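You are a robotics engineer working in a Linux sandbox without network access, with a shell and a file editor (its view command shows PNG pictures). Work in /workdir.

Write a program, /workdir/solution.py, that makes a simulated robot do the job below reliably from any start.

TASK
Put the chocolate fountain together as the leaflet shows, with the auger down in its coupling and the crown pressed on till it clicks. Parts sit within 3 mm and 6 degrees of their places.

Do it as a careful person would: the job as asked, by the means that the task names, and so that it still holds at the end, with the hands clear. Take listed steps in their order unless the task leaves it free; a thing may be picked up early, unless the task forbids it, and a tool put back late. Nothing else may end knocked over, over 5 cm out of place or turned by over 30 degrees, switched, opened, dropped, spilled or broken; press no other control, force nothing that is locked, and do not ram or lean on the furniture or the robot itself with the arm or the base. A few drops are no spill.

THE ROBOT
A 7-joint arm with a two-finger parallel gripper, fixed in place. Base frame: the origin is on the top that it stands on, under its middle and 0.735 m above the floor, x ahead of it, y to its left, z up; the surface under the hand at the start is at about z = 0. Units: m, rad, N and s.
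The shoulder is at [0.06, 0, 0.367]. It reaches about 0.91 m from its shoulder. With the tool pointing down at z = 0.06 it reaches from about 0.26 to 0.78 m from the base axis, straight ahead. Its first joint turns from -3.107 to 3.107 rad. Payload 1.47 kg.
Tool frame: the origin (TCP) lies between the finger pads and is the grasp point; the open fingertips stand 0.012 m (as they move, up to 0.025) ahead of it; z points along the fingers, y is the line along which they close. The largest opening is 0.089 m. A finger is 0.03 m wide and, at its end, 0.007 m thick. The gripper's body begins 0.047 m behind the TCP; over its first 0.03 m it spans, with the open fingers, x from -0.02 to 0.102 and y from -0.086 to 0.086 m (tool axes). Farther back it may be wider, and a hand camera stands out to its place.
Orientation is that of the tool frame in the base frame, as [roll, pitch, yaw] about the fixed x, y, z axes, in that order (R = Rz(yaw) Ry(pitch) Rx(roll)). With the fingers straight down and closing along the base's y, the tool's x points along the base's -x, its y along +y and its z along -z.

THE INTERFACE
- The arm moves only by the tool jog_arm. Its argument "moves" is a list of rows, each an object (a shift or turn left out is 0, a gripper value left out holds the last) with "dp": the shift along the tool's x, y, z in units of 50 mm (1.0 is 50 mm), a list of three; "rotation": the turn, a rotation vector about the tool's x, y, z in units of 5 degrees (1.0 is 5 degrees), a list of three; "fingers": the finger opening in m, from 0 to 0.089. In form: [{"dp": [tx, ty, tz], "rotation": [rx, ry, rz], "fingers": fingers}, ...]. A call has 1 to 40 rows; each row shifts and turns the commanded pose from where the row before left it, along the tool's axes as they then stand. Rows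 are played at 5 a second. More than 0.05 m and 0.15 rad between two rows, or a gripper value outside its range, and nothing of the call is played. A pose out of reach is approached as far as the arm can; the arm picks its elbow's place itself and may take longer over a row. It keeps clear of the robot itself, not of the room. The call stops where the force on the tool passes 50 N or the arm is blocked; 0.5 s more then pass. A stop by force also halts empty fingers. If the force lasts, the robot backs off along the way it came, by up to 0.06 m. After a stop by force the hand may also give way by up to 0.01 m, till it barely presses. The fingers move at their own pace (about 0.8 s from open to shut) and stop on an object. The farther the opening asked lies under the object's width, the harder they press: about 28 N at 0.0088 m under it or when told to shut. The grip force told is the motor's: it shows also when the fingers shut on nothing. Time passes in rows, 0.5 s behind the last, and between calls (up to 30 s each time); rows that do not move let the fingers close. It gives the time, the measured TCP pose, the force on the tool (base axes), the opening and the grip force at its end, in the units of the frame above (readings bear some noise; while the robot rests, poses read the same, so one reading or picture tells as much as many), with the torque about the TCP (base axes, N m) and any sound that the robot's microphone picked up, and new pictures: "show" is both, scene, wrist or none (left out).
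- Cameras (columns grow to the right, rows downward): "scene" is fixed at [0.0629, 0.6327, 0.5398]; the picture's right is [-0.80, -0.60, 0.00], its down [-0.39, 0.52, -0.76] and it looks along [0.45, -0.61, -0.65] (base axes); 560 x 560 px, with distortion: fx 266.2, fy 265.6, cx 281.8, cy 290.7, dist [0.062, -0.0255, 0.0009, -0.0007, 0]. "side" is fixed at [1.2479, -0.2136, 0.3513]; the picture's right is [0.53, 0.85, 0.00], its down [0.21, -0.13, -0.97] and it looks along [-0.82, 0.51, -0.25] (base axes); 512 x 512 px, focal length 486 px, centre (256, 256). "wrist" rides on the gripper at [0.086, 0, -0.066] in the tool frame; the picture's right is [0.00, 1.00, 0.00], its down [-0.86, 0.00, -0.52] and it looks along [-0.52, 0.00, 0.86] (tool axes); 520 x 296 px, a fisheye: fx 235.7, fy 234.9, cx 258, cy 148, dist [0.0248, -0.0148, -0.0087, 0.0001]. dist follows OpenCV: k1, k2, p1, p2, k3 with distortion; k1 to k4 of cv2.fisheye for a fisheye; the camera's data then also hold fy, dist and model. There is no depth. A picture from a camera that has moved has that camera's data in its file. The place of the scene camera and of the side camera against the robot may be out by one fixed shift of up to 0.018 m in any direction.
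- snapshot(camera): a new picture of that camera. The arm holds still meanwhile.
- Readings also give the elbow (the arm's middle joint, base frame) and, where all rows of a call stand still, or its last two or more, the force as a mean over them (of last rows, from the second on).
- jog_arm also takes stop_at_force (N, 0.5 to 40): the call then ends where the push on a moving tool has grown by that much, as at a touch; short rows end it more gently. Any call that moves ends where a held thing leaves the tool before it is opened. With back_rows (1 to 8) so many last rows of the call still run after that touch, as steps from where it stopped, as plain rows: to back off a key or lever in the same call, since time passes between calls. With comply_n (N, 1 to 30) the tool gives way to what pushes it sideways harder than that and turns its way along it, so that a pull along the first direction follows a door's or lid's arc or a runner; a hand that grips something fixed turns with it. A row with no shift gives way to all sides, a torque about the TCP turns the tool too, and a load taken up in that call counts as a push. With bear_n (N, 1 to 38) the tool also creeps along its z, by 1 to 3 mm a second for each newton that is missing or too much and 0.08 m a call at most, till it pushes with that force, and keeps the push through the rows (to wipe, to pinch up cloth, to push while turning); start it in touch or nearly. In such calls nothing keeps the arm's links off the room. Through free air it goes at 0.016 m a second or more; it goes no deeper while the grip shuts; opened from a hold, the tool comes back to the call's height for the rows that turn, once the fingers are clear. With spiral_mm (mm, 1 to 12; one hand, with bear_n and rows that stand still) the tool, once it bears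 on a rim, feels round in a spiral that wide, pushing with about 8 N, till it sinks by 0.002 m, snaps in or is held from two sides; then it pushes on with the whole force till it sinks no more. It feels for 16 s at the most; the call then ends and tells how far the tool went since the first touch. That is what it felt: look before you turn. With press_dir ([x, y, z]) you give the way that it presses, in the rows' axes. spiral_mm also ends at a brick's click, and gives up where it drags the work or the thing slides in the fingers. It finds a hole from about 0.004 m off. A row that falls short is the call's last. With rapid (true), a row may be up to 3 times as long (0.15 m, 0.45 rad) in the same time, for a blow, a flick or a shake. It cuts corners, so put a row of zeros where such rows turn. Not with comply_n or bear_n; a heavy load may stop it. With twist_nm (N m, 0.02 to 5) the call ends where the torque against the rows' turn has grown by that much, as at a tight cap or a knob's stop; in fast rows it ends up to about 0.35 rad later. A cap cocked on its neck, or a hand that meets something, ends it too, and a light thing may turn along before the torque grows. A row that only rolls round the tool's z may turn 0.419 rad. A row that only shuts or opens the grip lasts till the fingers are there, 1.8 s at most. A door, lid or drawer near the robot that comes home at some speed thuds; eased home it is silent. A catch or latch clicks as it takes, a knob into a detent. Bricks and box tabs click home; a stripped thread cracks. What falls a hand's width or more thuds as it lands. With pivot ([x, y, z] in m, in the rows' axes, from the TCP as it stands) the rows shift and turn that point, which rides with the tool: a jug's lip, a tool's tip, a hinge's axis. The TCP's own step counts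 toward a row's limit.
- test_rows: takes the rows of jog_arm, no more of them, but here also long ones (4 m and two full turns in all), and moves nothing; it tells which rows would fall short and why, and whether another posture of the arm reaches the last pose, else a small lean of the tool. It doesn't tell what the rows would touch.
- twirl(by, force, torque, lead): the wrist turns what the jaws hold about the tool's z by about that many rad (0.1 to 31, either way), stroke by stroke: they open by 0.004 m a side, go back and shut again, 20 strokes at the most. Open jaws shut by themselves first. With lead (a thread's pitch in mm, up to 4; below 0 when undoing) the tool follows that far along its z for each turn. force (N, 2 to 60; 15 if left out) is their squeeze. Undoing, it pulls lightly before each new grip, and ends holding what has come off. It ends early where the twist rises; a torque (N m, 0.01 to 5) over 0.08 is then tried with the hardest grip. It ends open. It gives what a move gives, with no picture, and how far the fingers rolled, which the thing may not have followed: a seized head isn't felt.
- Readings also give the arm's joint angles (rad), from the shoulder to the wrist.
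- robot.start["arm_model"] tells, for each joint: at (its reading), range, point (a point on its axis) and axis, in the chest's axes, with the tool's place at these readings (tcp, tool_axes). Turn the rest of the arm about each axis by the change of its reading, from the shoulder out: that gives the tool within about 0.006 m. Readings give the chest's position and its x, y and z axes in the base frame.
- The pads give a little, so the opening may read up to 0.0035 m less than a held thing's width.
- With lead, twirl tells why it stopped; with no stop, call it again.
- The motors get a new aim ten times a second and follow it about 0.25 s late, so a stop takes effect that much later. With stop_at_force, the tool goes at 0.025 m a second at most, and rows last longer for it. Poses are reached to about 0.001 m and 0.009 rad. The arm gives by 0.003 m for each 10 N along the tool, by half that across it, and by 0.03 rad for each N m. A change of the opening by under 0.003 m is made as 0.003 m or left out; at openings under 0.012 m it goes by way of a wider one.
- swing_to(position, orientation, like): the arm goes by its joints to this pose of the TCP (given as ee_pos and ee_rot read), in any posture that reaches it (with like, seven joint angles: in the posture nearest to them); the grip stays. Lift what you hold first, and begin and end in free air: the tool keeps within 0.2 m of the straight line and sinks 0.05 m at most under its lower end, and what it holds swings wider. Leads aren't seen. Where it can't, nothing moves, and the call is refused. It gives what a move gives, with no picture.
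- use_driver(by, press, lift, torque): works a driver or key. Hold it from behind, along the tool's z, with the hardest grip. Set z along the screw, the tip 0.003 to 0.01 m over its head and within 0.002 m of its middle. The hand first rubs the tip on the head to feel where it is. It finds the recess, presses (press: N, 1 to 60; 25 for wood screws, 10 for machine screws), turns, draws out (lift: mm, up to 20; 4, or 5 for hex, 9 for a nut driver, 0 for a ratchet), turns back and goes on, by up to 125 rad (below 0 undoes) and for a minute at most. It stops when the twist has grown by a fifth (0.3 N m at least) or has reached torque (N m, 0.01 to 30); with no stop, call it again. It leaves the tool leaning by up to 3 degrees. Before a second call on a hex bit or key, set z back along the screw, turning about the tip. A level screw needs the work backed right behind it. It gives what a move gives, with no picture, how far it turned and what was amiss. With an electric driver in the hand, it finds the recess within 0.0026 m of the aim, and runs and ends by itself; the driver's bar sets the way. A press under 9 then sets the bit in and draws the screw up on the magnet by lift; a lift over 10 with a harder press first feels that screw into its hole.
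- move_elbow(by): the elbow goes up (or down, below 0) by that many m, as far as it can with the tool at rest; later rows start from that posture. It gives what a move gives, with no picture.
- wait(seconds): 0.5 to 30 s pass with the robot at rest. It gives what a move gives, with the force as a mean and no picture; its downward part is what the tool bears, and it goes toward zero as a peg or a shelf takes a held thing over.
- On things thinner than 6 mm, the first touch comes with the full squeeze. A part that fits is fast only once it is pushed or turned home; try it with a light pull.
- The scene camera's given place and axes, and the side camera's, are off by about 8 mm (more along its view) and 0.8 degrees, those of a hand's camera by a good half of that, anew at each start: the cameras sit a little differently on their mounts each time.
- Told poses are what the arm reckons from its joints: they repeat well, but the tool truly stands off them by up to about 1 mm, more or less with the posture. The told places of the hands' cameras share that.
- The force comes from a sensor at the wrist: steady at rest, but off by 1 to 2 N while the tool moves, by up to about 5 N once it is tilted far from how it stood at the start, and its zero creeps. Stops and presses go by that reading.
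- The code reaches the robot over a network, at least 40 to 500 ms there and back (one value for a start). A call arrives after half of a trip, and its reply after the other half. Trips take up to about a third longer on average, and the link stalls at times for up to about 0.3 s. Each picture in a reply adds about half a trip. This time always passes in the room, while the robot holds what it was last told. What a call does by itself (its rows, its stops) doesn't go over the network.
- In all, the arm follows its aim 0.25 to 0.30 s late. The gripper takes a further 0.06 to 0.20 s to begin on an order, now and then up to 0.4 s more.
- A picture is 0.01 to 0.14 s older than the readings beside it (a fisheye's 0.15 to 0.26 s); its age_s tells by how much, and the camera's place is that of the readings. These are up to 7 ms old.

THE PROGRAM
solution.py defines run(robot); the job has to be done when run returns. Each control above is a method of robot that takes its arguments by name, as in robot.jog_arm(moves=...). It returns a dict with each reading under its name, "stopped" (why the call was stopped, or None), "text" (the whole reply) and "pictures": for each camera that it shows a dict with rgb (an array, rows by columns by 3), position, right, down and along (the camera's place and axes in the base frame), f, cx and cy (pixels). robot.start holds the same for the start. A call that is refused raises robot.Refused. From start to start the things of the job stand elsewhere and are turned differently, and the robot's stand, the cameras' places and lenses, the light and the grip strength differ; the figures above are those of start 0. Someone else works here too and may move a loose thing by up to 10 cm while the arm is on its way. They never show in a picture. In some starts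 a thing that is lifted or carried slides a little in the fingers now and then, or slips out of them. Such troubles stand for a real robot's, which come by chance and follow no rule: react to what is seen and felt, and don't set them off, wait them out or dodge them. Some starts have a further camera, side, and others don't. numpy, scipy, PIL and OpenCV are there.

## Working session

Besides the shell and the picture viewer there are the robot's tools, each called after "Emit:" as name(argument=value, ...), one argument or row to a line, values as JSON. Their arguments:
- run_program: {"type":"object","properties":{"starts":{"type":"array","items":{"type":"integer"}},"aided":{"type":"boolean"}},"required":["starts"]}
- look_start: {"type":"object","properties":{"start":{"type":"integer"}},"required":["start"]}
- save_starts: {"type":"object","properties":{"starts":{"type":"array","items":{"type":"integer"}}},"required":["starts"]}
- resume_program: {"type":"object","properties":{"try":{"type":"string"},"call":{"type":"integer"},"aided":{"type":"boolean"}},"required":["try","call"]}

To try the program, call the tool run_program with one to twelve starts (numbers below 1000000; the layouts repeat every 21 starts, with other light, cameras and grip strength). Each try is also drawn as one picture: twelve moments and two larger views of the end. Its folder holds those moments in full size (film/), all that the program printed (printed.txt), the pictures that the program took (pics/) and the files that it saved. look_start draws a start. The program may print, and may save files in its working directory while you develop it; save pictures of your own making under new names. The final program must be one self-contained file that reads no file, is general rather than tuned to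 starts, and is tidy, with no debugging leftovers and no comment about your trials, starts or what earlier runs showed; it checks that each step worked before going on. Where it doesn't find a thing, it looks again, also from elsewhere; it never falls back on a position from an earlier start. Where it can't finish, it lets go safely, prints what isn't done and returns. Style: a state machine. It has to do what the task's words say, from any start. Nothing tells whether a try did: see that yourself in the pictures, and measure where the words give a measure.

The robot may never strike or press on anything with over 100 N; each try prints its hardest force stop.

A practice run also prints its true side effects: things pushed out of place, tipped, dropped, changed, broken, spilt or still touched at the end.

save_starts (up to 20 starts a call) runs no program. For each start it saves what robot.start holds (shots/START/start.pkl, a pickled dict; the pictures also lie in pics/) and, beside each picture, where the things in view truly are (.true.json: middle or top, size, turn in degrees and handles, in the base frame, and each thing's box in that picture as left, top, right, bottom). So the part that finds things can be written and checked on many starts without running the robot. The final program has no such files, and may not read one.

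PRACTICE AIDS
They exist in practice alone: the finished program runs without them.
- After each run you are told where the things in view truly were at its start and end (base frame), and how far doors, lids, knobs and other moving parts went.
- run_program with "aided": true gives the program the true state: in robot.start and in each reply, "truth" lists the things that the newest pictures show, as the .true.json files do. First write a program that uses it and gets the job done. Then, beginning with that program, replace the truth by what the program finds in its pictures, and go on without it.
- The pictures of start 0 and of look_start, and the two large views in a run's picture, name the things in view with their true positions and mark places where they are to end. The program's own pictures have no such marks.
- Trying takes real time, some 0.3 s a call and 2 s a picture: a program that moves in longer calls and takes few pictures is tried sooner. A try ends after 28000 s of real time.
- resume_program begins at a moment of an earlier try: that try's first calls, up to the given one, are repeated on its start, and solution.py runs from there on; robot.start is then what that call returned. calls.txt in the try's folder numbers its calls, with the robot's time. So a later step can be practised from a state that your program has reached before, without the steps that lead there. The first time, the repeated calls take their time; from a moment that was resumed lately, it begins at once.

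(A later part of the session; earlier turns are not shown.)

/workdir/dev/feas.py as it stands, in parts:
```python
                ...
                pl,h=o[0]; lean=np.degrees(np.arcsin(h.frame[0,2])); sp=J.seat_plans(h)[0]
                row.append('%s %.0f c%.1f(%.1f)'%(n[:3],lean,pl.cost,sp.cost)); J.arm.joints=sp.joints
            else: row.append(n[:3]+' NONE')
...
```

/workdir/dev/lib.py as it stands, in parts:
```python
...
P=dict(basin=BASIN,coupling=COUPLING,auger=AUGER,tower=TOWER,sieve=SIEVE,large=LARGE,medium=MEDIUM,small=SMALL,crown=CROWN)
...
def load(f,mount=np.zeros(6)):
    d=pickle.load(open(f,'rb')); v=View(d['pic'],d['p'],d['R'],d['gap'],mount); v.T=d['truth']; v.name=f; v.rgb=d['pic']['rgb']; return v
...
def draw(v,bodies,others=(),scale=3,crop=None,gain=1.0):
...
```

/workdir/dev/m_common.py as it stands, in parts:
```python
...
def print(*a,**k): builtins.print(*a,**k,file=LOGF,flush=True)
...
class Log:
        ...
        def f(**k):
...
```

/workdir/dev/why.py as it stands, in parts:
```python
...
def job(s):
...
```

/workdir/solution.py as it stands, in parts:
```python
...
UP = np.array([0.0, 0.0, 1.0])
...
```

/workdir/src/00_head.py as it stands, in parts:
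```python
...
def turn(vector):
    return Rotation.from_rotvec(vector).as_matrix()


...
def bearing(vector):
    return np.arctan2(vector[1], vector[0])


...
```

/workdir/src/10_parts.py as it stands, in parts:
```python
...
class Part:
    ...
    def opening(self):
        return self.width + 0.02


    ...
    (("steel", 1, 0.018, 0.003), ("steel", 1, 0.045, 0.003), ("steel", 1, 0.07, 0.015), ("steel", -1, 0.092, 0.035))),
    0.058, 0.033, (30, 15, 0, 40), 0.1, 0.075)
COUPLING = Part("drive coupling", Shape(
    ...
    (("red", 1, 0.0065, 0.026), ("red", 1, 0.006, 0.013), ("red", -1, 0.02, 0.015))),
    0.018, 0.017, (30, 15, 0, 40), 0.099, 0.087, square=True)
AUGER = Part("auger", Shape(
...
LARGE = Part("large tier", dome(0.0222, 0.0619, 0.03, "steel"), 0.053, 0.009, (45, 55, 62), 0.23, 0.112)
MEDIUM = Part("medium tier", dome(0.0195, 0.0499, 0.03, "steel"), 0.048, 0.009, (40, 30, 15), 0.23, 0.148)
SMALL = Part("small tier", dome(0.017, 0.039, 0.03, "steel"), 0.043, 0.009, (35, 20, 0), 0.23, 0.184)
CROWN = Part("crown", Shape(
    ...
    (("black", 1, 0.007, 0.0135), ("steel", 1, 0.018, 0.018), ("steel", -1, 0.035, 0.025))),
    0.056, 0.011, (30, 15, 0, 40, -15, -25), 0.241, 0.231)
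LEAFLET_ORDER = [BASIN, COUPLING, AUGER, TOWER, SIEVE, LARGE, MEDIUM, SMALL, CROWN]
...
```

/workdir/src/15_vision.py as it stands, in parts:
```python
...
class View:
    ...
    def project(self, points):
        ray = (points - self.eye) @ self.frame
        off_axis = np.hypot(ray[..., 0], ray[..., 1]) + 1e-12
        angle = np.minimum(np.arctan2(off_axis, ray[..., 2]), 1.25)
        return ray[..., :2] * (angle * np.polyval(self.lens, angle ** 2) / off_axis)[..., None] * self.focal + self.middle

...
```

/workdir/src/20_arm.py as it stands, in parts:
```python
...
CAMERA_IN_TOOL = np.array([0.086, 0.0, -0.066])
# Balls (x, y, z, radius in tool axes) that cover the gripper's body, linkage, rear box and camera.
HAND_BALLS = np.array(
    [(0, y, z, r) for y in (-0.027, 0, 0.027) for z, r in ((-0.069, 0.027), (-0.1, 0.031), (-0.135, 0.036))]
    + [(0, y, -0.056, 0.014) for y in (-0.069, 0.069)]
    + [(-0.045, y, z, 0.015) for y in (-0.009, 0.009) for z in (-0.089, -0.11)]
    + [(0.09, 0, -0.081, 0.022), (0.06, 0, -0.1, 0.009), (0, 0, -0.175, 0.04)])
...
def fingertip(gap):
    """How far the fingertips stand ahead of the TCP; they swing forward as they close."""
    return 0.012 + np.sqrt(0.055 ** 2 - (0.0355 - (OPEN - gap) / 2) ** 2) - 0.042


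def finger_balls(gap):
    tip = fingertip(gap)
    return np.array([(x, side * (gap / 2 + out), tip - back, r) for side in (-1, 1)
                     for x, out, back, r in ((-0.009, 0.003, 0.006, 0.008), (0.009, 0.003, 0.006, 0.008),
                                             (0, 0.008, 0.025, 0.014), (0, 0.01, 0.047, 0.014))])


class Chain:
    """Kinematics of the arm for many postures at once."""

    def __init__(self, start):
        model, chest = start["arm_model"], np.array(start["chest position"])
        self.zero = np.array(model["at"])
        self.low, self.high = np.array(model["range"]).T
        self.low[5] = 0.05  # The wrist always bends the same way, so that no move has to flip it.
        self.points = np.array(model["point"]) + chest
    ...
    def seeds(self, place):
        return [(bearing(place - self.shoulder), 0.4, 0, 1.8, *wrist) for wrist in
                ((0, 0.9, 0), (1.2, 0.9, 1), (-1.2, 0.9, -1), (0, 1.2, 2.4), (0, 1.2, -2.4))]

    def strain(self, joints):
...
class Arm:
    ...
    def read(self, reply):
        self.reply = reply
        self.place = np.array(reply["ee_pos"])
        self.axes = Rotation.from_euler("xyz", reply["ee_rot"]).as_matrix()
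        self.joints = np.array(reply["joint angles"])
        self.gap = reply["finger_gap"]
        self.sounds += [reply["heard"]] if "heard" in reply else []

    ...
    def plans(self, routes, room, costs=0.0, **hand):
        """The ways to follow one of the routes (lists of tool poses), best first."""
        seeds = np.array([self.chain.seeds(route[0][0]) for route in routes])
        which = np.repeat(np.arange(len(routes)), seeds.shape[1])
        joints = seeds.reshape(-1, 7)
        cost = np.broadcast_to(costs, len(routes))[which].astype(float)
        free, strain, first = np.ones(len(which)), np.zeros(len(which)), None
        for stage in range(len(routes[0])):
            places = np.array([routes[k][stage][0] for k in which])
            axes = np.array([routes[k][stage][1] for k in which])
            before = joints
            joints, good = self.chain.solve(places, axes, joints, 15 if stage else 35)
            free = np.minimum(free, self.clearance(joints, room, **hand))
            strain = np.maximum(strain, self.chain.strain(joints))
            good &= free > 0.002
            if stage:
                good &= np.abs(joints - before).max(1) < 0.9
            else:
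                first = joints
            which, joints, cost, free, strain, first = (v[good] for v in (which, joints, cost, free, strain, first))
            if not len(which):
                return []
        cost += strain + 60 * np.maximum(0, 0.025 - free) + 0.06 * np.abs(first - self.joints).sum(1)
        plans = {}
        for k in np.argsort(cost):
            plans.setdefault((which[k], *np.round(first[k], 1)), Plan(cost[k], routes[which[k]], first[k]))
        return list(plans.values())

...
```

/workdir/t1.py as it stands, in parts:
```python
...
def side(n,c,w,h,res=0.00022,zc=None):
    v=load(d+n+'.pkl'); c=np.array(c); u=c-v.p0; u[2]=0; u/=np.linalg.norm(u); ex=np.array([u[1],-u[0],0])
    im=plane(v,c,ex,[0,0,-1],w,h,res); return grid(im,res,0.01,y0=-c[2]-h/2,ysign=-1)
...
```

```bash
cd /workdir; python - <<'E'
s=open('src/20_arm.py').read()
s=s.replace('''        return [(bearing(place - self.shoulder), 0.4, 0, 1.8, *wrist) for wrist in
                ((0, 0.9, 0), (1.2, 0.9, 1), (-1.2, 0.9, -1), (0, 1.2, 2.4), (0, 1.2, -2.4))]
''','''        """Postures to start from: with the elbow up, and with the elbow out to either side."""
        way = bearing(place - self.shoulder)
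        wrists = (0, 0.9, 0), (1.2, 0.9, 1), (-1.2, 0.9, -1), (0, 1.2, 2.4), (0, 1.2, -2.4)
        return ([(way, 0.4, 0, 1.8, *wrist) for wrist in wrists]
                + [(way - 0.9 * side, 0.9, side, 2.1, -side, 1.3, roll) for side in (-1, 1) for roll in (-2.3, 0, 2.3)])
''')
s=s.replace('''        cost += strain + 60 * np.maximum(0, 0.025 - free) + 0.06 * np.abs(first - self.joints).sum(1)
''','''        cost += strain + 60 * np.maximum(0, 0.025 - free) + 0.5 * np.abs(first[:, 2])
        cost += 0.06 * np.abs(first - self.joints).sum(1)
''')
open('src/20_arm.py','w').write(s)
s=open('src/10_parts.py').read()
s=s.replace("0.018, 0.017, (30, 15, 0, 40)","0.018, 0.017, (30, 15, 0, 40, -15)")
s=s.replace("0.048, 0.009, (40, 30, 15)","0.048, 0.009, (40, 30, 55, 15)")
s=s.replace("0.043, 0.009, (35, 20, 0)","0.043, 0.009, (35, 20, 50, 0)")
s=s.replace("(30, 15, 0, 40, -15, -25)","(30, 15, 0, 45, -15, -25)")
open('src/10_parts.py','w').write(s)
s=open('dev/feas.py').read()
s=s.replace("row.append('%s %.0f c%.1f(%.1f)'%(n[:3],lean,pl.cost,sp.cost))","row.append('%s %.0f%s c%.1f(%.1f%s)'%(n[:3],lean,'*'*int(abs(pl.joints[2])>.1),pl.cost,sp.cost,'*'*int(abs(sp.joints[2])>.1)))")
open('dev/feas.py','w').write(s)
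E
export OMP_NUM_THREADS=1; (python dev/feas.py 0 1 2 3 4 5 6 7 8 9 10 > /tmp/f1.txt &) ; python dev/feas.py 11 12 13 14 15 16 17 18 19 20 > /tmp/f2.txt; sleep 15; cat /tmp/f1.txt /tmp/f2.txt
```

```text
0 8s bas 30* c1.1(0.2)|cou 15 c1.2(0.3)|aug 30 c0.2(0.1)|tow 30 c0.1(0.1)|sie 63 c1.3(0.2)|lar 45 c0.2(0.0)|med 40 c1.2(0.0)|sma 35 c0.1(0.0)|cro 30 c0.9(0.0)
1 7s bas 30* c1.3(0.3)|cou 40* c2.5(0.0)|aug 30 c0.3(0.0)|tow 30 c0.1(0.1)|sie 63 c1.7(0.2)|lar 45 c0.2(0.0)|med 40 c0.9(0.0)|sma 35 c0.5(0.0)|cro 30 c0.8(0.0)
2 8s bas 30* c1.1(0.3)|cou 15 c1.5(0.3)|aug 30 c0.4(0.2)|tow 30 c0.1(0.1)|sie 63 c1.5(0.4)|lar 45 c0.2(0.0)|med 40 c0.2(0.0)|sma 35 c0.1(0.0)|cro 30 c0.3(0.0)
3 7s bas 30* c1.1(0.2)|cou -15 c3.2(0.2)|aug 30 c0.6(0.2)|tow 30 c0.1(0.1)|sie 63 c1.7(0.7)|lar 45 c0.2(0.1)|med 40 c0.2(0.0)|sma 35 c0.1(0.0)|cro 30 c0.2(0.0)
4 7s bas 30* c1.1(0.2)|cou 15 c1.2(0.3)|aug 30 c0.2(0.1)|tow 30 c0.1(0.1)|sie 63 c1.3(0.2)|lar 45 c0.2(0.0)|med 40 c1.2(0.0)|sma 35 c0.1(0.0)|cro 30 c0.9(0.0)
5 7s bas 30 c0.5(0.2)|cou 30 c0.5(0.0)|aug 30 c0.2(0.0)|tow 30 c0.2(0.1)|sie 63* c2.9(0.2)|lar 45* c0.9(0.0)|med 40* c0.8(0.0)|sma 20 c0.9(0.1)|cro 45* c2.0(0.1)
6 8s bas 30 c1.0(0.2)|cou 30 c0.3(0.1)|aug 30 c0.2(0.1)|tow 30 c0.2(0.1)|sie 63* c3.1(0.1)|lar 45* c0.7(0.0)|med 40* c0.7(0.0)|sma 20 c1.1(0.1)|cro 45* c2.3(0.1)
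7 7s bas 30* c1.0(0.2)|cou 15 c1.3(0.1)|aug 30 c0.2(0.1)|tow 30 c0.1(0.1)|sie 63 c1.3(0.1)|lar 45 c0.4(0.0)|med 40* c2.3(0.0)|sma 35 c0.1(0.0)|cro 45 c2.7(0.0)
8 7s bas 30* c1.1(0.2)|cou 30* c1.9(0.1)|aug 30 c0.2(0.1)|tow 30 c0.1(0.1)|sie 63 c1.3(0.2)|lar 45 c0.2(0.0)|med 40 c1.1(0.0)|sma 35 c0.1(0.0)|cro 30 c0.8(0.0)
9 7s bas 30 c1.4(0.2)|cou 30 c1.2(0.0)|aug 30 c0.2(0.0)|tow 30 c0.2(0.1)|sie 63* c2.6(0.1)|lar 45* c0.8(0.0)|med 40* c0.8(0.0)|sma 20 c1.0(0.1)|cro 45* c2.3(0.1)
10 7s bas 30* c1.1(0.3)|cou 30* c1.4(0.1)|aug 30 c0.3(0.1)|tow 30 c0.1(0.1)|sie 63 c1.5(0.4)|lar 45 c0.2(0.0)|med 40 c0.3(0.0)|sma 35 c0.1(0.0)|cro 30 c0.3(0.0)
11 7s bas 30* c1.1(0.2)|cou 30* c1.9(0.0)|aug 30 c0.2(0.0)|tow 30 c0.1(0.1)|sie 63 c1.6(0.1)|lar 45 c0.2(0.0)|med 40* c1.4(0.0)|sma 35 c0.5(0.0)|cro 30 c1.2(0.0)
12 7s bas 30 c1.0(0.2)|cou NONE|aug 30 c0.2(0.1)|tow 30 c0.2(0.1)|sie 63* c3.1(0.1)|lar 45* c0.7(0.0)|med 40* c0.7(0.0)|sma 20 c1.1(0.1)|cro 45* c2.3(0.1)
13 7s bas 30 c1.0(0.2)|cou 30 c0.3(0.1)|aug 30 c0.2(0.1)|tow 30 c0.2(0.1)|sie 63* c3.1(0.1)|lar 45* c0.7(0.0)|med 40* c0.7(0.0)|sma 20 c1.1(0.1)|cro 45* c2.3(0.1)
14 7s bas 40* c3.7(0.2)|cou 30 c0.5(0.0)|aug 30 c0.3(0.0)|tow 30 c0.2(0.1)|sie 63* c2.6(0.1)|lar 45* c0.8(0.0)|med 40* c0.8(0.0)|sma 20 c1.0(0.1)|cro 45* c2.3(0.1)
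15 7s bas 30 c1.0(0.2)|cou 30 c0.7(0.1)|aug 30 c0.2(0.1)|tow 30 c0.2(0.1)|sie 63* c3.1(0.1)|lar 45* c0.7(0.0)|med 40* c0.7(0.0)|sma 20 c1.1(0.1)|cro 45* c2.3(0.1)
16 7s bas 30* c1.1(0.2)|cou 30* c1.1(0.0)|aug 30 c0.3(0.0)|tow 30 c0.1(0.1)|sie 63 c1.6(0.1)|lar 45 c0.2(0.0)|med 40* c1.4(0.0)|sma 35 c0.5(0.0)|cro 30 c0.7(0.0)
17 7s bas 30* c1.1(0.2)|cou 30* c0.9(0.1)|aug 30 c0.2(0.1)|tow 30 c0.1(0.1)|sie 63 c1.3(0.2)|lar 45 c0.2(0.0)|med 40 c1.1(0.0)|sma 35 c0.1(0.0)|cro 30 c0.7(0.0)
18 7s bas 30 c1.6(0.2)|cou NONE|aug 30 c0.3(0.1)|tow 30 c0.2(0.1)|sie 63* c3.1(0.1)|lar 45* c0.7(0.0)|med 40* c0.7(0.0)|sma 20 c1.1(0.1)|cro 45* c2.3(0.1)
19 7s bas 30* c1.1(0.2)|cou 30* c1.5(0.0)|aug 30 c0.2(0.0)|tow 30 c0.1(0.1)|sie 63 c1.6(0.1)|lar 45 c0.2(0.0)|med 40 c1.2(0.0)|sma 35 c0.5(0.0)|cro 30 c0.9(0.0)
20 7s bas 30* c1.1(0.2)|cou 30 c1.5(0.1)|aug 30 c0.2(0.1)|tow 30 c0.1(0.1)|sie 63 c1.3(0.2)|lar 45 c0.2(0.0)|med 40 c1.2(0.0)|sma 35 c0.1(0.0)|cro 30 c0.9(0.0)
```

```bash
cd /workdir; OMP_NUM_THREADS=1 python dev/why.py 12:coupling:30:40:55:65 18:coupling:40:55 3:coupling:30:45:-15:-30 14:basin:30:40:50 5:sieve:63 7:crown:45:55:65 | cut -c1-700
```

```text
12:coupling:30:40:55:65 at [ 0.7  -0.22  0.  ] axis [ 0.49 -0.21  0.  ] yaw -180.0
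   others {'drive coupling': [0.697, -0.22], 'auger': [0.66, -0.232], 'tower': [0.66, -0.312], 'lump sieve': [0.214, -0.169], 'large tier': [0.295, -0.287], 'medium tier': [0.145, -0.297], 'small tier': [0.32, -0.162], 'crown': [0.112, -0.167]}
  lean 30.0 onward 10 0:hand3 -26 s1.2 15:hand3 -35 s0.0 30:hand3 -30 s0.0 45:hand8 -35 s0.0 60:hand14 -34 s0.0 75:hand12 -35 s0.3 90:- 105:- 120:- 135:- 150:- 165:- 180:- 195:- 210:- 225:- 240:hand23 -5 s1.0 255:hand23 -7 s0.0 270:hand24 -8 s0.0 285:hand24 -12 s0.0 300:hand25 -15 s0.0 315:hand6 -18 s0.9 330:hand6 -28 s0.0 345:hand6 -31 s0.0
  lean 40.0 onward 10 0:hand3 -21 s0.0 15:hand3 -27 s0.2 30:hand3 -24 s0.3 45:hand8 -48 s0.0 60:hand8 -46 s0.0 75:hand5 -47 s0.9 90:- 105:- 120:- 135:- 150:- 165:- 180:- 195:- 210:- 225:- 240:- 255:hand23 -6 s0.1 270:hand24 -5 s0.0 285:hand24 -11 s0.0 300:hand24 -14 s0.5 315:hand25 -19 s0.6 330:hand25 -19 s0.0 345:hand6 -20 s0.0
  lean 55.0 onward 10 0:hand5 -31 s1.1 15:hand2 -32 s0.0 30:hand7 -18 s1.0 45:hand7 -43 s0.0 60:hand7 -41 s0.0 75:- 90:- 105:- 120:- 135:- 150:- 165:- 180:- 195:- 210:- 225:- 240:- 255:hand23 -3 s0.7 270:hand23 -4 s0.0 285:hand24 -7 s0.4 300:hand24 -14 s0.0 315:hand24 -15 s0.0 330:hand8 -25 s0.4 345:hand8 -32 s0.7
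  lean 65.0 onward 5 0:hand5 -47 s1.0 15:hand2 -47 s0.3 30:hand2 -25 s0.7 45:hand7 -38 s0.0 60:hand7 -41 s0.4 75:- 90:- 105:- 120:- 135:- 150:- 165:- 180:- 195:- 210:- 225:- 240:- 255:- 270:hand23 -3 s0.0 285:hand24 -5 s0.1 300:hand24 -13 s0.0 315:hand24 -16 s0.7 330:hand8 -35 s1.4 345:-
18:coupling:40:55 at [ 0.71 -0.23  0.  ] axis [ 0.49 -0.21  0.  ] yaw -180.0
   others {'drive coupling': [0.714, -0.235], 'auger': [0.681, -0.226], 'tower': [0.684, -0.306], 'lump sieve': [0.214, -0.169], 'large tier': [0.295, -0.287], 'medium tier': [0.145, -0.297], 'small tier': [0.32, -0.162], 'crown': [0.112, -0.167]}
  lean 40.0 onward 10 0:hand10 -27 s0.0 15:hand10 -28 s0.2 30:hand7 -34 s0.0 45:hand7 -53 s0.0 60:hand4 -44 s0.2 75:- 90:- 105:- 120:- 135:- 150:- 165:- 180:- 195:- 210:- 225:- 240:- 255:hand24 -16 s0.6 270:hand24 -18 s0.0 285:hand25 -22 s0.0 300:hand25 -18 s0.0 315:hand6 -16 s0.0 330:hand3 -19 s0.1 345:hand3 -23 s0.0
  lean 55.0 onward 10 0:hand2 -16 s0.0 15:hand10 -26 s0.0 30:hand6 -31 s0.8 45:hand6 -47 s0.0 60:hand3 -38 s0.6 75:- 90:- 105:- 120:- 135:- 150:- 165:- 180:- 195:- 210:- 225:- 240:- 255:- 270:hand24 -19 s0.0 285:hand24 -18 s0.2 300:hand25 -18 s0.0 315:hand25 -13 s0.0 330:hand8 -12 s0.9 345:hand8 -17 s0.5
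3:coupling:30:45:-15:-30 at [0.24 0.01 0.  ] axis [ 0.44 -0.07  0.  ] yaw -45.0
   others {'drive coupling': [0.245, 0.013], 'auger': [0.334, 0.065], 'tower': [0.39, 0.122], 'lump sieve': [0.605, -0.295], 'large tier': [0.631, -0.154], 'medium tier': [0.744, -0.253], 'small tier': [0.525, -0.225], 'crown': [0.675, -0.368]}
  lean 30.0 onward 10 0:- 15:- 30:- 45:linkself1 8 s1.3 60:- 75:- 90:- 105:hand9 35 s1.3 120:hand10 21 s0.9 135:hand10 6 s0.0 150:hand10 5 s0.0 165:hand8 5 s0.0 180:hand8 -6 s0.0 195:hand8 -8 s0.0 210:hand14 -15 s0.0 225:hand12 -8 s0.0 240:hand2 -7 s0.1 255:hand2 5 s1.1 270:hand9 5 s1.4 285:- 300:- 315:hand14 21 s1.3 330:- 345:-
  lean 45.0 onward 10 0:- 15:- 30:- 45:handself2 -0 s1.0 60:hand9 11 s1.4 75:hand9 15 s1.3 90:hand9 25 s0.9 105:hand8 26 s0.0 120:hand8 7 s0.0 135:hand8 -3 s0.0 150:hand14 -4 s0.0 165:hand12 -4 s0.0 180:hand8 -19 s0.0 195:hand8 -37 s0.0 210:hand5 -37 s0.0 225:hand2 -37 s0.0 240:hand2 -20 s0.0 255:hand9 2 s0.6 270:hand9 -4 s0.8 285:hand9 11 s1.0 300:hand10 11 s1.2 315:hand8 2 s0.8 330:hand14 -13 s1.1 345:-
  lean -15.0 onward 12 0:hand15 15 s0.5 15:hand15 -5 s0.5 30:hand15 -29 s0.9 45:hand15 -6 s0.5 60:hand15 21 s0.6 75:hand8 23 s0.7 90:hand10 18 s0.8 105:hand10 8 s0.8 120:hand10 11 s0.9 135:hand15 10 s1.0 150:hand15 -6 s0.8 165:hand15 -17 s0.8 180:hand15 -21 s1.1 195:hand15 -17 s1.2 210:hand15 -6 s1.0 225:hand15 10 s0.8 240:hand10 28 s1.0 255:hand10 24 s0.7 270:hand10 25 s0.8 285:hand9 26 s0.8 300:hand9 12 s0.6 315:hand9 8 s0.5 330:hand15 0 s0.8 345:hand15 1 s0.5
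  lean -30.0 onward 12 0:hand2 -6 s0.0 15:hand2 -8 s0.0 30:hand16 -19 s0.0 45:hand8 -7 s0.0 60:hand8 -7 s0.3 75:hand8 5 s0.4 90:hand10 5 s0.5 105:hand10 6 s0.7 120:hand9 19 s0.8 135:hand15 1 s1.2 150:hand15 -18 s1.2 165:linkself1 -36 s1.3 180:- 195:linkself1 -47 s1.4 210:linkself1 -23 s1.3 225:hand15 1 s1.3 240:hand10 19 s0.9 255:hand10 20 s0.8 270:hand10 25 s0.6 285:floor15 33 s0.5 300:hand9 21 s0.1 315:hand15 2 s0.0 330:hand15 -12 s0.0 345:hand15 -11 s0.0
14:basin:30:40:50 at [0.77 0.42 0.  ] axis [0.49 0.2  0.  ] yaw -135.0
   others {'basin': [0.771, 0.416], 'drive coupling': [0.633, 0.463], 'auger': [0.646, 0.325], 'tower': [0.703, 0.269], 'lump sieve': [0.271, 0.032], 'large tier': [0.412, 0.006], 'medium tier': [0.313, -0.108], 'small tier': [0.341, 0.112], 'crown': [0.197, -0.039]}
  lean 30.0 onward 60 0:- 15:- 30:- 45:- 60:- 75:- 90:- 105:- 120:- 135:- 150:- 165:- 180:- 195:- 210:- 225:- 240:- 255:- 270:- 285:- 300:- 315:- 330:- 345:-
  lean 40.0 onward 61 0:hand8 26 s2.1 15:hand8 15 s1.0 30:hand17 4 s0.9 45:link0 0 s1.3 60:link0 -17 s2.0 75:- 90:- 105:- 120:- 135:- 150:- 165:- 180:- 195:- 210:- 225:- 240:- 255:- 270:- 285:- 300:- 315:- 330:- 345:-
  lean 50.0 onward 58 0:hand8 19 s1.2 15:hand8 -2 s1.6 30:hand17 -27 s1.1 45:hand17 -22 s1.7 60:link0 -44 s0.8 75:- 90:- 105:- 120:- 135:- 150:- 165:- 180:- 195:- 210:- 225:- 240:- 255:- 270:- 285:- 300:- 315:- 330:- 345:-
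5:sieve:63 at [ 0.27 -0.03  0.  ] axis [0.49 0.13 0.  ] yaw -135.0
   others {'lump sieve': [0.269, -0.025], 'large tier': [0.408, -0.059], 'medium tier': [0.303, -0.167], 'small tier': [0.344, 0.051], 'crown': [0.192, -0.091]}
  lean 63.0 onward 49 0:- 15:- 30:hand2 -30 s0.4 45:hand2 -15 s0.7 60:hand11 -5 s1.3 75:hand13 2 s0.5 90:hand13 -6 s0.4 105:hand11 -6 s0.0 120:hand11 -6 s0.0 135:hand13 -5 s0.0 150:hand11 -6 s0.0 165:hand11 -6 s0.0 180:hand11 -6 s0.0 195:hand11 -6 s0.0 210:link1 -26 s0.0 225:link0 -18 s0.0 240:hand11 -6 s0.0 255:hand11 -3 s0.4 270:hand21 10 s0.5 285:hand20 9 s1.3 300:link1 7 s0.8 315:hand17 -15 s0.4 330:- 345:-
7:crown:45:55:65 at [0.88 0.16 0.  ] axis [0.51 0.21 0.  ] yaw 0.0
   others {'crown': [0.882, 0.162]}
  lean 45.0 onward 46 0:floor11 52 s1.8 15:floor11 52 s1.3 30:floor11 52 s1.4 45:- 60:- 75:- 90:- 105:- 120:- 135:- 150:- 165:- 180:- 195:- 210:- 225:- 240:- 255:- 270:- 285:- 300:- 315:- 330:- 345:link4 36 s2.2
  lean 55.0 onward 44 0:floor11 34 s0.7 15:floor11 34 s2.1 30:floor11 34 s1.6 45:floor11 34 s1.5 60:- 75:- 90:- 105:- 120:- 135:- 150:- 165:- 180:- 195:- 210:- 225:- 240:- 255:- 270:- 285:- 300:- 315:- 330:- 345:floor11 34 s0.8
  lean 65.0 onward 52 0:floor11 15 s1.8 15:link4 -49 s1.5 30:floor11 15 s1.1 45:floor11 15 s1.4 60:- 75:- 90:- 105:- 120:- 135:- 150:- 165:- 180:- 195:- 210:- 225:- 240:- 255:- 270:- 285:- 300:- 315:- 330:- 345:floor13 15 s0.8
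```

```bash
cd /workdir; cat > dev/lay.py <<'E'
exec(open('dev/why.py').read().split("if __name__")[0])
for s in range(21):
    J=job(s); R=turn(-J.shaft_turn*UP)
    print(s,'yaw %4.0f'%np.degrees(J.shaft_turn),J.axis[:2],' '.join('%s(%4.0f,%4.0f)'%(n[:3],*(1000*(R@(J.loose[p.name].foot-J.axis))[:2])) for n,p in P.items() if p.name in J.loose))
E
python dev/lay.py; ls shots/12 shots/12/pics shots/18/pics
```

```text
0 yaw    0 [0.46 0.26] bas(-322,  47) cou(-164, -81) aug(-170,  22) tow(-170, 102) sie( 276, -41) lar( 195,  77) med( 345,  87) sma( 170, -48) cro( 378, -43)
1 yaw  -90 [ 0.26 -0.41] bas(-341,  41) cou(-250, -85) aug(-189,  16) tow(-189,  96) sie( 276, -43) lar( 194,  74) med( 344,  85) sma( 170, -51) cro( 378, -44)
2 yaw    0 [0.41 0.26] bas(-322,  47) cou(-171, -68) aug(-170,  22) tow(-170, 102) sie( 267, -46) lar( 186,  72) med( 336,  82) sma( 161, -53) cro( 369, -48)
3 yaw  -45 [ 0.44 -0.07] bas(-322,  47) cou(-196, -77) aug(-170,  23) tow(-170, 103) sie( 276, -40) lar( 195,  78) med( 345,  88) sma( 170, -47) cro( 378, -42)
4 yaw    0 [0.46 0.26] bas(-322,  47) cou(-175, -64) aug(-170,  22) tow(-170, 102) sie( 276, -41) lar( 195,  77) med( 345,  87) sma( 170, -48) cro( 378, -43)
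5 yaw -135 [0.49 0.13] bas(-337,  33) cou(-240, -92) aug(-184,  18) tow(-190,  98) sie( 267, -52) lar( 193,  70) med( 344,  72) sma( 161, -53) cro( 368, -60)
6 yaw -180 [ 0.49 -0.21] bas(-322,  47) cou(-203, -56) aug(-170,  22) tow(-170, 102) sie( 276, -41) lar( 195,  77) med( 345,  87) sma( 170, -48) cro( 378, -43)
7 yaw    0 [0.51 0.21] bas(-322,  47) cou(-221, -75) aug(-170,  22) tow(-170, 102) sie( 269, -49) lar( 185,  67) med( 335,  81) sma( 164, -58) cro( 372, -48)
8 yaw    0 [0.46 0.26] bas(-344,  40) cou(-223, -35) aug(-191,  20) tow(-194,  99) sie( 276, -52) lar( 197,  67) med( 347,  75) sma( 170, -58) cro( 373, -26)
9 yaw -135 [0.49 0.2 ] bas(-322,  47) cou(-214, -17) aug(-170,  22) tow(-170, 102) sie( 276, -41) lar( 194,  77) med( 345,  88) sma( 170, -48) cro( 378, -43)
10 yaw    0 [0.41 0.26] bas(-322,  47) cou(-184, -85) aug(-170,  22) tow(-170, 102) sie( 276, -41) lar( 195,  77) med( 345,  87) sma( 170, -48) cro( 378, -43)
11 yaw  -45 [ 0.51 -0.14] bas(-321,  47) cou(-262, -69) aug(-170,  21) tow(-170, 102) sie( 276, -42) lar( 195,  76) med( 346,  87) sma( 170, -49) cro( 378, -43)
12 yaw -180 [ 0.49 -0.21] bas(-322,  47) cou(-207,  10) aug(-170,  22) tow(-170, 102) sie( 276, -41) lar( 195,  77) med( 345,  87) sma( 170, -48) cro( 378, -43)
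13 yaw -180 [ 0.49 -0.21] bas(-322,  47) cou(-228, -61) aug(-170,  22) tow(-170, 102) sie( 276, -41) lar( 195,  77) med( 345,  87) sma( 170, -48) cro( 378, -43)
14 yaw -135 [0.49 0.2 ] bas(-349,  41) cou(-285, -90) aug(-197,  17) tow(-197,  97) sie( 276, -41) lar( 194,  77) med( 345,  88) sma( 170, -48) cro( 378, -43)
15 yaw -180 [ 0.49 -0.21] bas(-322,  47) cou(-198, -36) aug(-170,  22) tow(-170, 102) sie( 276, -41) lar( 195,  77) med( 345,  87) sma( 170, -48) cro( 378, -43)
16 yaw  -45 [ 0.51 -0.14] bas(-346,  40) cou(-202, -80) aug(-194,  17) tow(-194,  97) sie( 276, -42) lar( 195,  76) med( 346,  87) sma( 170, -49) cro( 363, -40)
17 yaw    0 [0.46 0.26] bas(-343,  47) cou(-192, -78) aug(-191,  20) tow(-190, 100) sie( 278, -49) lar( 192,  65) med( 341,  82) sma( 172, -60) cro( 368, -30)
18 yaw -180 [ 0.49 -0.21] bas(-344,  34) cou(-224,  25) aug(-191,  16) tow(-194,  96) sie( 276, -41) lar( 195,  77) med( 345,  87) sma( 170, -48) cro( 378, -43)
19 yaw  -45 [ 0.51 -0.14] bas(-321,  47) cou(-214, -81) aug(-170,  21) tow(-170, 102) sie( 273, -47) lar( 194,  72) med( 344,  80) sma( 167, -52) cro( 375, -51)
20 yaw    0 [0.46 0.26] bas(-322,  47) cou(-208, -36) aug(-170,  22) tow(-170, 102) sie( 276, -41) lar( 195,  77) med( 345,  87) sma( 170, -48) cro( 378, -43)
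shots/12:
pics
start.pkl

shots/12/pics:
000_scene.json
000_scene.png
000_scene.true.json
000_side.json
000_side.png
000_side.true.json
000_wrist.json
000_wrist.png
000_wrist.true.json

shots/18/pics:
000_scene.json
000_scene.png
000_scene.true.json
000_side.json
000_side.png
000_side.true.json
000_wrist.json
000_wrist.png
000_wrist.true.json
```

```bash
cd /workdir; cat > dev/fing.py <<'E'
exec(open('dev/lib.py').read())
mounts=pickle.load(open('dev/mount011.pkl','rb'))
print(type(mounts), list(mounts)[:3])
f=sorted(glob.glob('runs/011_start5/*coupling_pre.pkl'))[0]
v=load(f,mounts[5] if 5 in mounts else np.zeros(6)); print(v.gap)
im=draw(v,[],scale=3,gain=1.6)
tip=fingertip(v.gap)
for back in (0,0.01,0.02,0.03,0.04,0.05):
    for out in (0,0.005,0.01,0.015,0.02,0.025):
        for side in (-1,1):
            p=v.project(v.place+v.axes@np.array([0.015,side*(v.gap/2+out),tip-back]))
            cv2.circle(im,tuple(np.round((p+.5)*3-.5).astype(int).tolist()),2,(0,255,0) if out!=0.01 else (0,255,255),-1)
cv2.imwrite('/tmp/a.png',im[300:,250:1310])
E
python dev/fing.py
```

```text
<class 'dict'> [1, 2, 3]
0.0381
```

View /tmp/a.png

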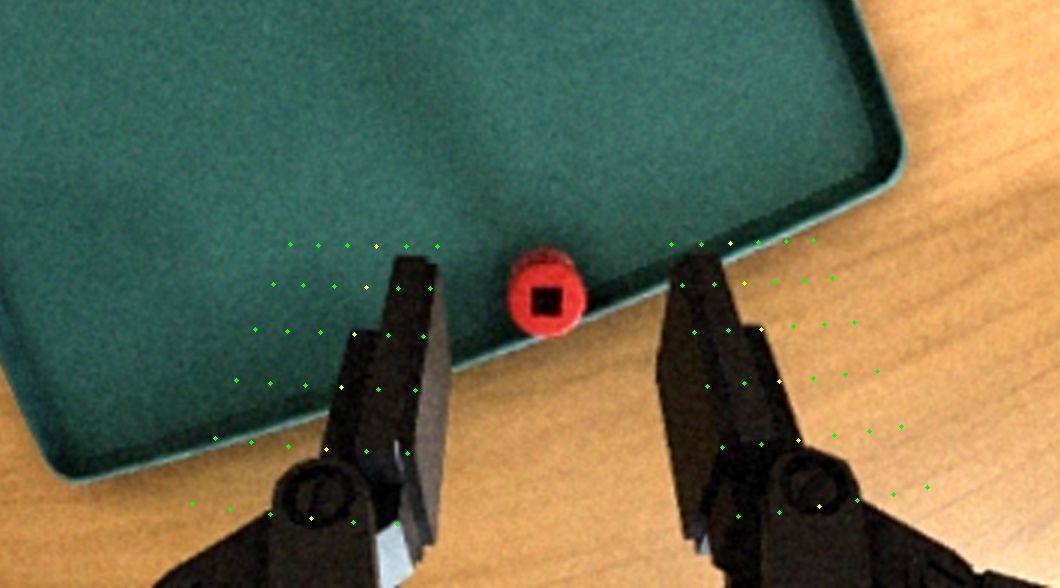

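Emit:
look_start(
  start=18,
)

```text
t: 0.0
ee_pos: [0.345, -0.1873, 0.3116]
ee_rot: [-3.141, 0.0, 3.142]
force: [0.0, 0.0, 0.0]
wrist_torque: [0.0, 0.0, 0.0]
finger_gap: 0.0888
grasp_force: 0.1
joint angles: [-0.951, -0.449, 0.339, 2.494, 0.164, 1.08, 2.417]
elbow: [0.0261, 0.077, 0.6528]
chest position: [-0.0, -0.0002, 0.3671]
chest axes: [[1.0, 0.0, 0.0], [0.0, 1.0, 0.0], [0.0, 0.0, 1.0]]
pictures: runs/012_start18/pics/000_scene.png, runs/012_start18/pics/000_wrist.png, runs/012_start18/pics/000_side.png
```

```bash
cd /workdir; python - <<'E'
import cv2,numpy as np
a=cv2.imread('shots/18/pics/000_side.png');b=cv2.imread('shots/18/pics/000_scene.png');c=cv2.imread('shots/18/pics/000_wrist.png')
print(a.shape)
cv2.imwrite('/tmp/a.png',np.hstack([cv2.resize(a,(800,800),interpolation=cv2.INTER_CUBIC),cv2.resize(b,(800,800),interpolation=cv2.INTER_CUBIC)]))
E
python - <<'E'
import json,glob
for s in range(19):
  r=[]
  for k in (s,s+21):
    for f in glob.glob(f'/workdir/shots/{k}/pics/*.true.json'):
        j=json.load(open(f)); j=j if isinstance(j,list) else j.get('things',j)
        t=[t for t in j if t['name']=='drive coupling']
        if t: r.append(t[0]['centre']); break
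  print(s,r)
E
```

```text
(512, 512, 3)
0 [[0.296, 0.179, 0.017], [0.296, 0.179, 0.017]]
1 [[0.175, -0.16, 0.017], [0.175, -0.16, 0.017]]
2 [[0.239, 0.192, 0.017], [0.239, 0.192, 0.017]]
3 [[0.245, 0.013, 0.017], [0.245, 0.013, 0.017]]
4 [[0.285, 0.196, 0.017], [0.285, 0.196, 0.017]]
5 [[0.6, 0.362, 0.017], [0.6, 0.362, 0.017]]
6 [[0.693, -0.154, 0.017], [0.693, -0.154, 0.017]]
7 [[0.289, 0.135, 0.017], [0.289, 0.135, 0.017]]
8 [[0.237, 0.225, 0.017], [0.237, 0.225, 0.017]]
9 [[0.634, 0.361, 0.017], [0.634, 0.361, 0.017]]
10 [[0.226, 0.175, 0.017], [0.226, 0.175, 0.017]]
11 [[0.275, -0.005, 0.017], [0.275, -0.005, 0.017]]
12 [[0.697, -0.22, 0.017], [0.697, -0.22, 0.017]]
13 [[0.718, -0.149, 0.017], [0.718, -0.149, 0.017]]
14 [[0.633, 0.463, 0.017], [0.632, 0.463, 0.017]]
15 [[0.688, -0.174, 0.017], [0.688, -0.174, 0.017]]
16 [[0.31, -0.055, 0.017], [0.31, -0.055, 0.017]]
17 [[0.268, 0.182, 0.017], [0.268, 0.182, 0.017]]
18 [[0.714, -0.235, 0.017], [0.714, -0.235, 0.017]]
```

View /tmp/a.png

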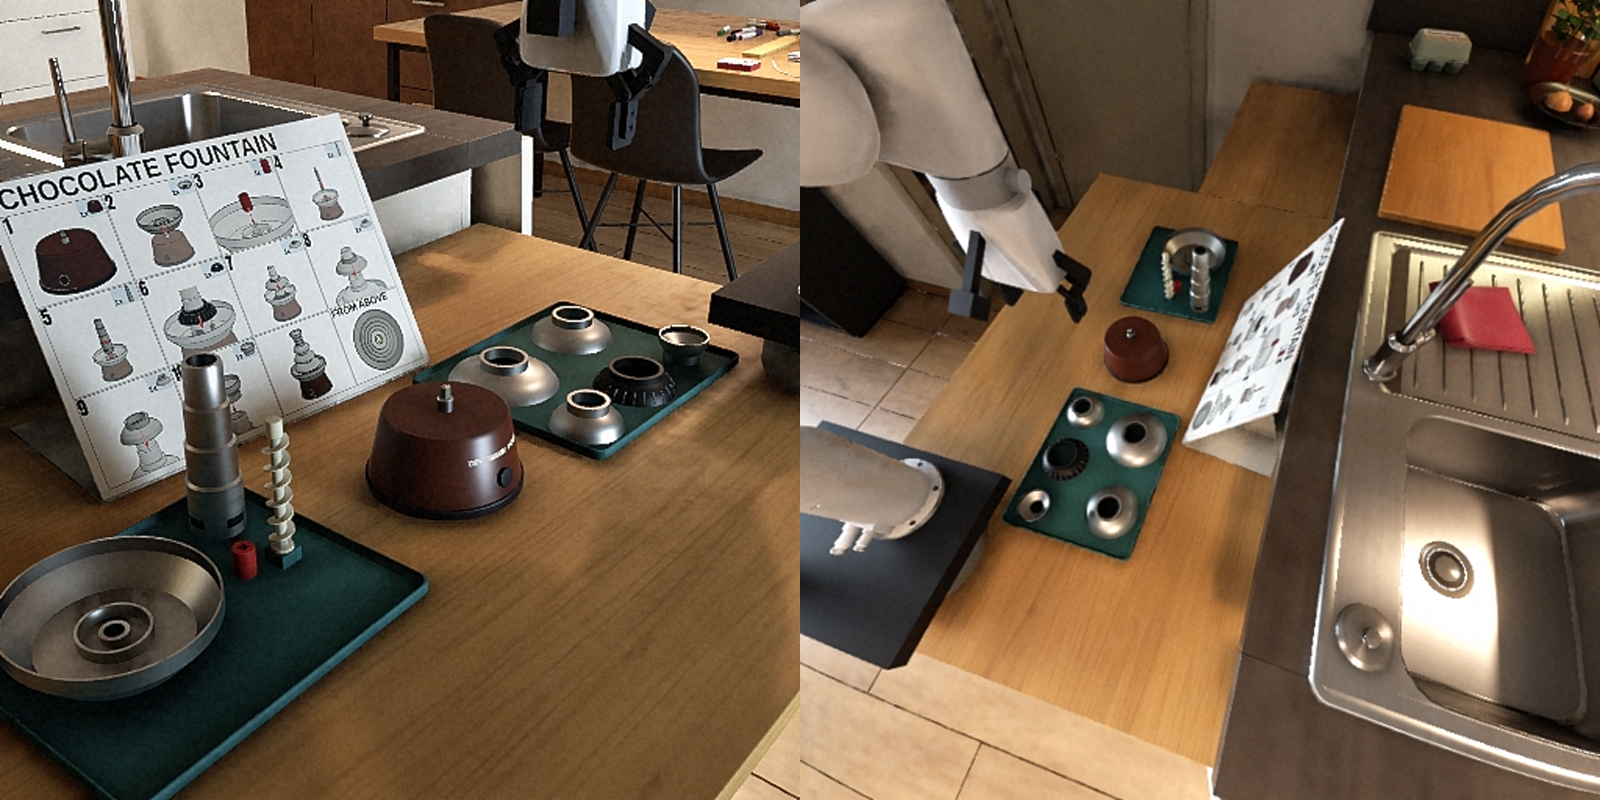

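```bash
cd /workdir; python - <<'E'
s=open('src/20_arm.py').read()
s=s.replace('''    + [(0, y, -0.056, 0.014) for y in (-0.069, 0.069)]
''','')
s=s.replace("# Balls (x, y, z, radius in tool axes) that cover the gripper's body, linkage, rear box and camera.","# Balls (x, y, z, radius in tool axes) that cover the gripper's body, its rear box and the camera.")
a=s.index('def finger_balls'); b=s.index('class Chain')
s=s[:a]+'''def finger_balls(gap):
    """Balls over both fingers, from their tips to their linkage."""
    finger = [(x, r, back, r) for x in (-0.011, 0, 0.011) for back, r in ((0.003, 0.004), (0.014, 0.004), (0.03, 0.005))]
    finger += [(0, 0.005, 0.047, 0.012), (0, 0.024, 0.064, 0.014)]
    return np.array([(x, side * (gap / 2 + out), fingertip(gap) - back, r)
                     for side in (-1, 1) for x, out, back, r in finger])


'''+s[b:]
open('src/20_arm.py','w').write(s)
s=open('src/10_parts.py').read()
s=s.replace("(30, 15, 0, 40, -15)","(30, 15, 45, 0, 55, 63, -15)")
s=s.replace("return self.width + 0.02","return self.width + 0.012")
s=s.replace("0.058, 0.033, (30, 15, 0, 40)","0.058, 0.033, (30, 15, 0, 40, 46)")
s=s.replace("(30, 15, 0, 45, -15, -25)","(30, 15, 45, 0, 55, -15)")
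open('src/10_parts.py','w').write(s)
E
export OMP_NUM_THREADS=1; python dev/why.py 12:coupling:45:55 18:coupling:30:45:55:63 | cut -c1-700; python dev/feas.py 1 3 12 18 14 7 5
```

```text
12:coupling:45:55 at [ 0.7  -0.22  0.  ] axis [ 0.49 -0.21  0.  ] yaw -180.0
   others {'drive coupling': [0.697, -0.22], 'auger': [0.66, -0.232], 'tower': [0.66, -0.312], 'lump sieve': [0.214, -0.169], 'large tier': [0.295, -0.287], 'medium tier': [0.145, -0.297], 'small tier': [0.32, -0.162], 'crown': [0.112, -0.167]}
  lean 45.0 onward 10 0:hand3 -16 s0.0 15:hand3 -21 s0.9 30:hand7 -21 s0.6 45:hand8 -44 s0.0 60:hand8 -47 s0.0 75:- 90:- 105:- 120:- 135:- 150:- 165:- 180:- 195:- 210:- 225:- 240:- 255:hand33 -0 s0.2 270:hand30 3 s0.0 285:hand35 4 s0.2 300:hand36 0 s0.0 315:hand36 -7 s0.9 330:hand36 -14 s1.0 345:hand6 -14 s1.3
  lean 55.0 onward 10 0:hand5 -31 s1.1 15:hand2 -32 s0.0 30:hand7 -18 s1.0 45:hand7 -43 s0.0 60:hand7 -41 s0.0 75:- 90:- 105:- 120:- 135:- 150:- 165:- 180:- 195:- 210:- 225:- 240:- 255:hand33 1 s0.7 270:hand33 3 s0.0 285:hand27 5 s0.4 300:hand35 2 s0.0 315:hand36 -5 s0.0 330:hand8 -25 s0.4 345:hand8 -32 s0.7
18:coupling:30:45:55:63 at [ 0.71 -0.23  0.  ] axis [ 0.49 -0.21  0.  ] yaw -180.0
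   others {'drive coupling': [0.714, -0.235], 'auger': [0.681, -0.226], 'tower': [0.684, -0.306], 'lump sieve': [0.214, -0.169], 'large tier': [0.295, -0.287], 'medium tier': [0.145, -0.297], 'small tier': [0.32, -0.162], 'crown': [0.112, -0.167]}
  lean 30.0 onward 10 0:hand3 -28 s1.1 15:hand0 -26 s0.3 30:hand8 -39 s0.0 45:hand8 -41 s0.0 60:hand5 -41 s0.0 75:hand2 -41 s1.7 90:- 105:- 120:- 135:- 150:- 165:- 180:- 195:- 210:- 225:- 240:- 255:hand13 -4 s0.2 270:hand37 -11 s0.0 285:hand6 -19 s0.0 300:hand6 -26 s0.0 315:hand6 -26 s0.0 330:hand3 -29 s0.0 345:hand3 -36 s0.0
  lean 45.0 onward 10 0:hand3 -13 s0.7 15:hand6 -17 s0.0 30:hand6 -31 s0.4 45:hand7 -49 s0.0 60:hand4 -46 s0.2 75:- 90:- 105:- 120:- 135:- 150:- 165:- 180:- 195:- 210:- 225:- 240:- 255:hand35 -2 s1.1 270:hand36 -4 s0.0 285:hand36 -12 s0.0 300:hand36 -19 s0.0 315:hand36 -16 s0.0 330:hand3 -14 s0.3 345:hand3 -16 s0.0
  lean 55.0 onward 10 0:hand2 -16 s0.0 15:hand25 -20 s0.0 30:hand6 -31 s0.8 45:hand6 -47 s0.0 60:hand3 -38 s0.6 75:- 90:- 105:- 120:- 135:- 150:- 165:- 180:- 195:- 210:- 225:- 240:- 255:- 270:hand35 -3 s0.0 285:hand36 -8 s0.0 300:hand36 -17 s0.0 315:hand36 -20 s0.0 330:hand8 -12 s0.9 345:hand8 -17 s0.5
  lean 63.0 onward 8 0:hand15 -36 s0.7 15:hand15 -30 s0.0 30:hand6 -28 s0.6 45:hand6 -48 s0.0 60:- 75:- 90:- 105:- 120:- 135:- 150:- 165:- 180:- 195:- 210:- 225:- 240:- 255:- 270:hand35 -3 s0.0 285:hand32 -6 s0.0 300:hand36 -14 s0.0 315:hand36 -19 s0.4 330:link0 -25 s1.3 345:-
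1 8s bas 30* c1.3(0.3)|cou 45* c1.8(0.1)|aug 30 c0.3(0.0)|tow 30 c0.1(0.1)|sie 63 c1.3(0.2)|lar 45 c0.2(0.0)|med 40 c0.9(0.0)|sma 35 c0.2(0.0)|cro 30 c0.8(0.0)
3 8s bas 30* c1.1(0.2)|cou 30* c2.2(0.1)|aug 15 c0.5(0.1)|tow 30 c0.2(0.1)|sie 63 c1.7(0.6)|lar 45 c0.2(0.0)|med 40 c0.3(0.0)|sma 35 c0.2(0.0)|cro 30 c0.3(0.0)
12 8s bas 30 c1.0(0.2)|cou 30 c1.6(0.1)|aug 30 c0.2(0.1)|tow 30 c0.2(0.1)|sie 63* c3.0(0.1)|lar 45* c0.7(0.0)|med 40* c0.7(0.0)|sma 20 c0.8(0.1)|cro 45* c2.0(0.1)
18 8s bas 30 c1.6(0.2)|cou NONE|aug 30 c0.3(0.1)|tow 30 c0.2(0.1)|sie 63* c2.9(0.1)|lar 45* c0.7(0.0)|med 40* c0.7(0.0)|sma 20 c0.8(0.1)|cro 45* c2.0(0.1)
14 8s bas 46 c3.3(0.2)|cou 30 c0.5(0.0)|aug 30 c0.3(0.0)|tow 30 c0.2(0.1)|sie 63* c2.5(0.1)|lar 45* c0.8(0.0)|med 40* c0.8(0.0)|sma 20 c0.7(0.1)|cro 45* c1.9(0.1)
7 8s bas 30* c1.0(0.2)|cou 30* c0.9(0.1)|aug 30 c0.1(0.1)|tow 30 c0.1(0.1)|sie 63 c1.0(0.1)|lar 45 c0.2(0.0)|med 40* c2.3(0.0)|sma 35 c0.1(0.0)|cro 45 c2.4(0.0)
5 8s bas 30 c0.5(0.2)|cou 30 c0.5(0.0)|aug 30 c0.2(0.0)|tow 30 c0.2(0.1)|sie 63* c2.6(0.2)|lar 45* c0.9(0.0)|med 40* c0.8(0.0)|sma 20 c0.8(0.1)|cro 45* c1.7(0.1)
```

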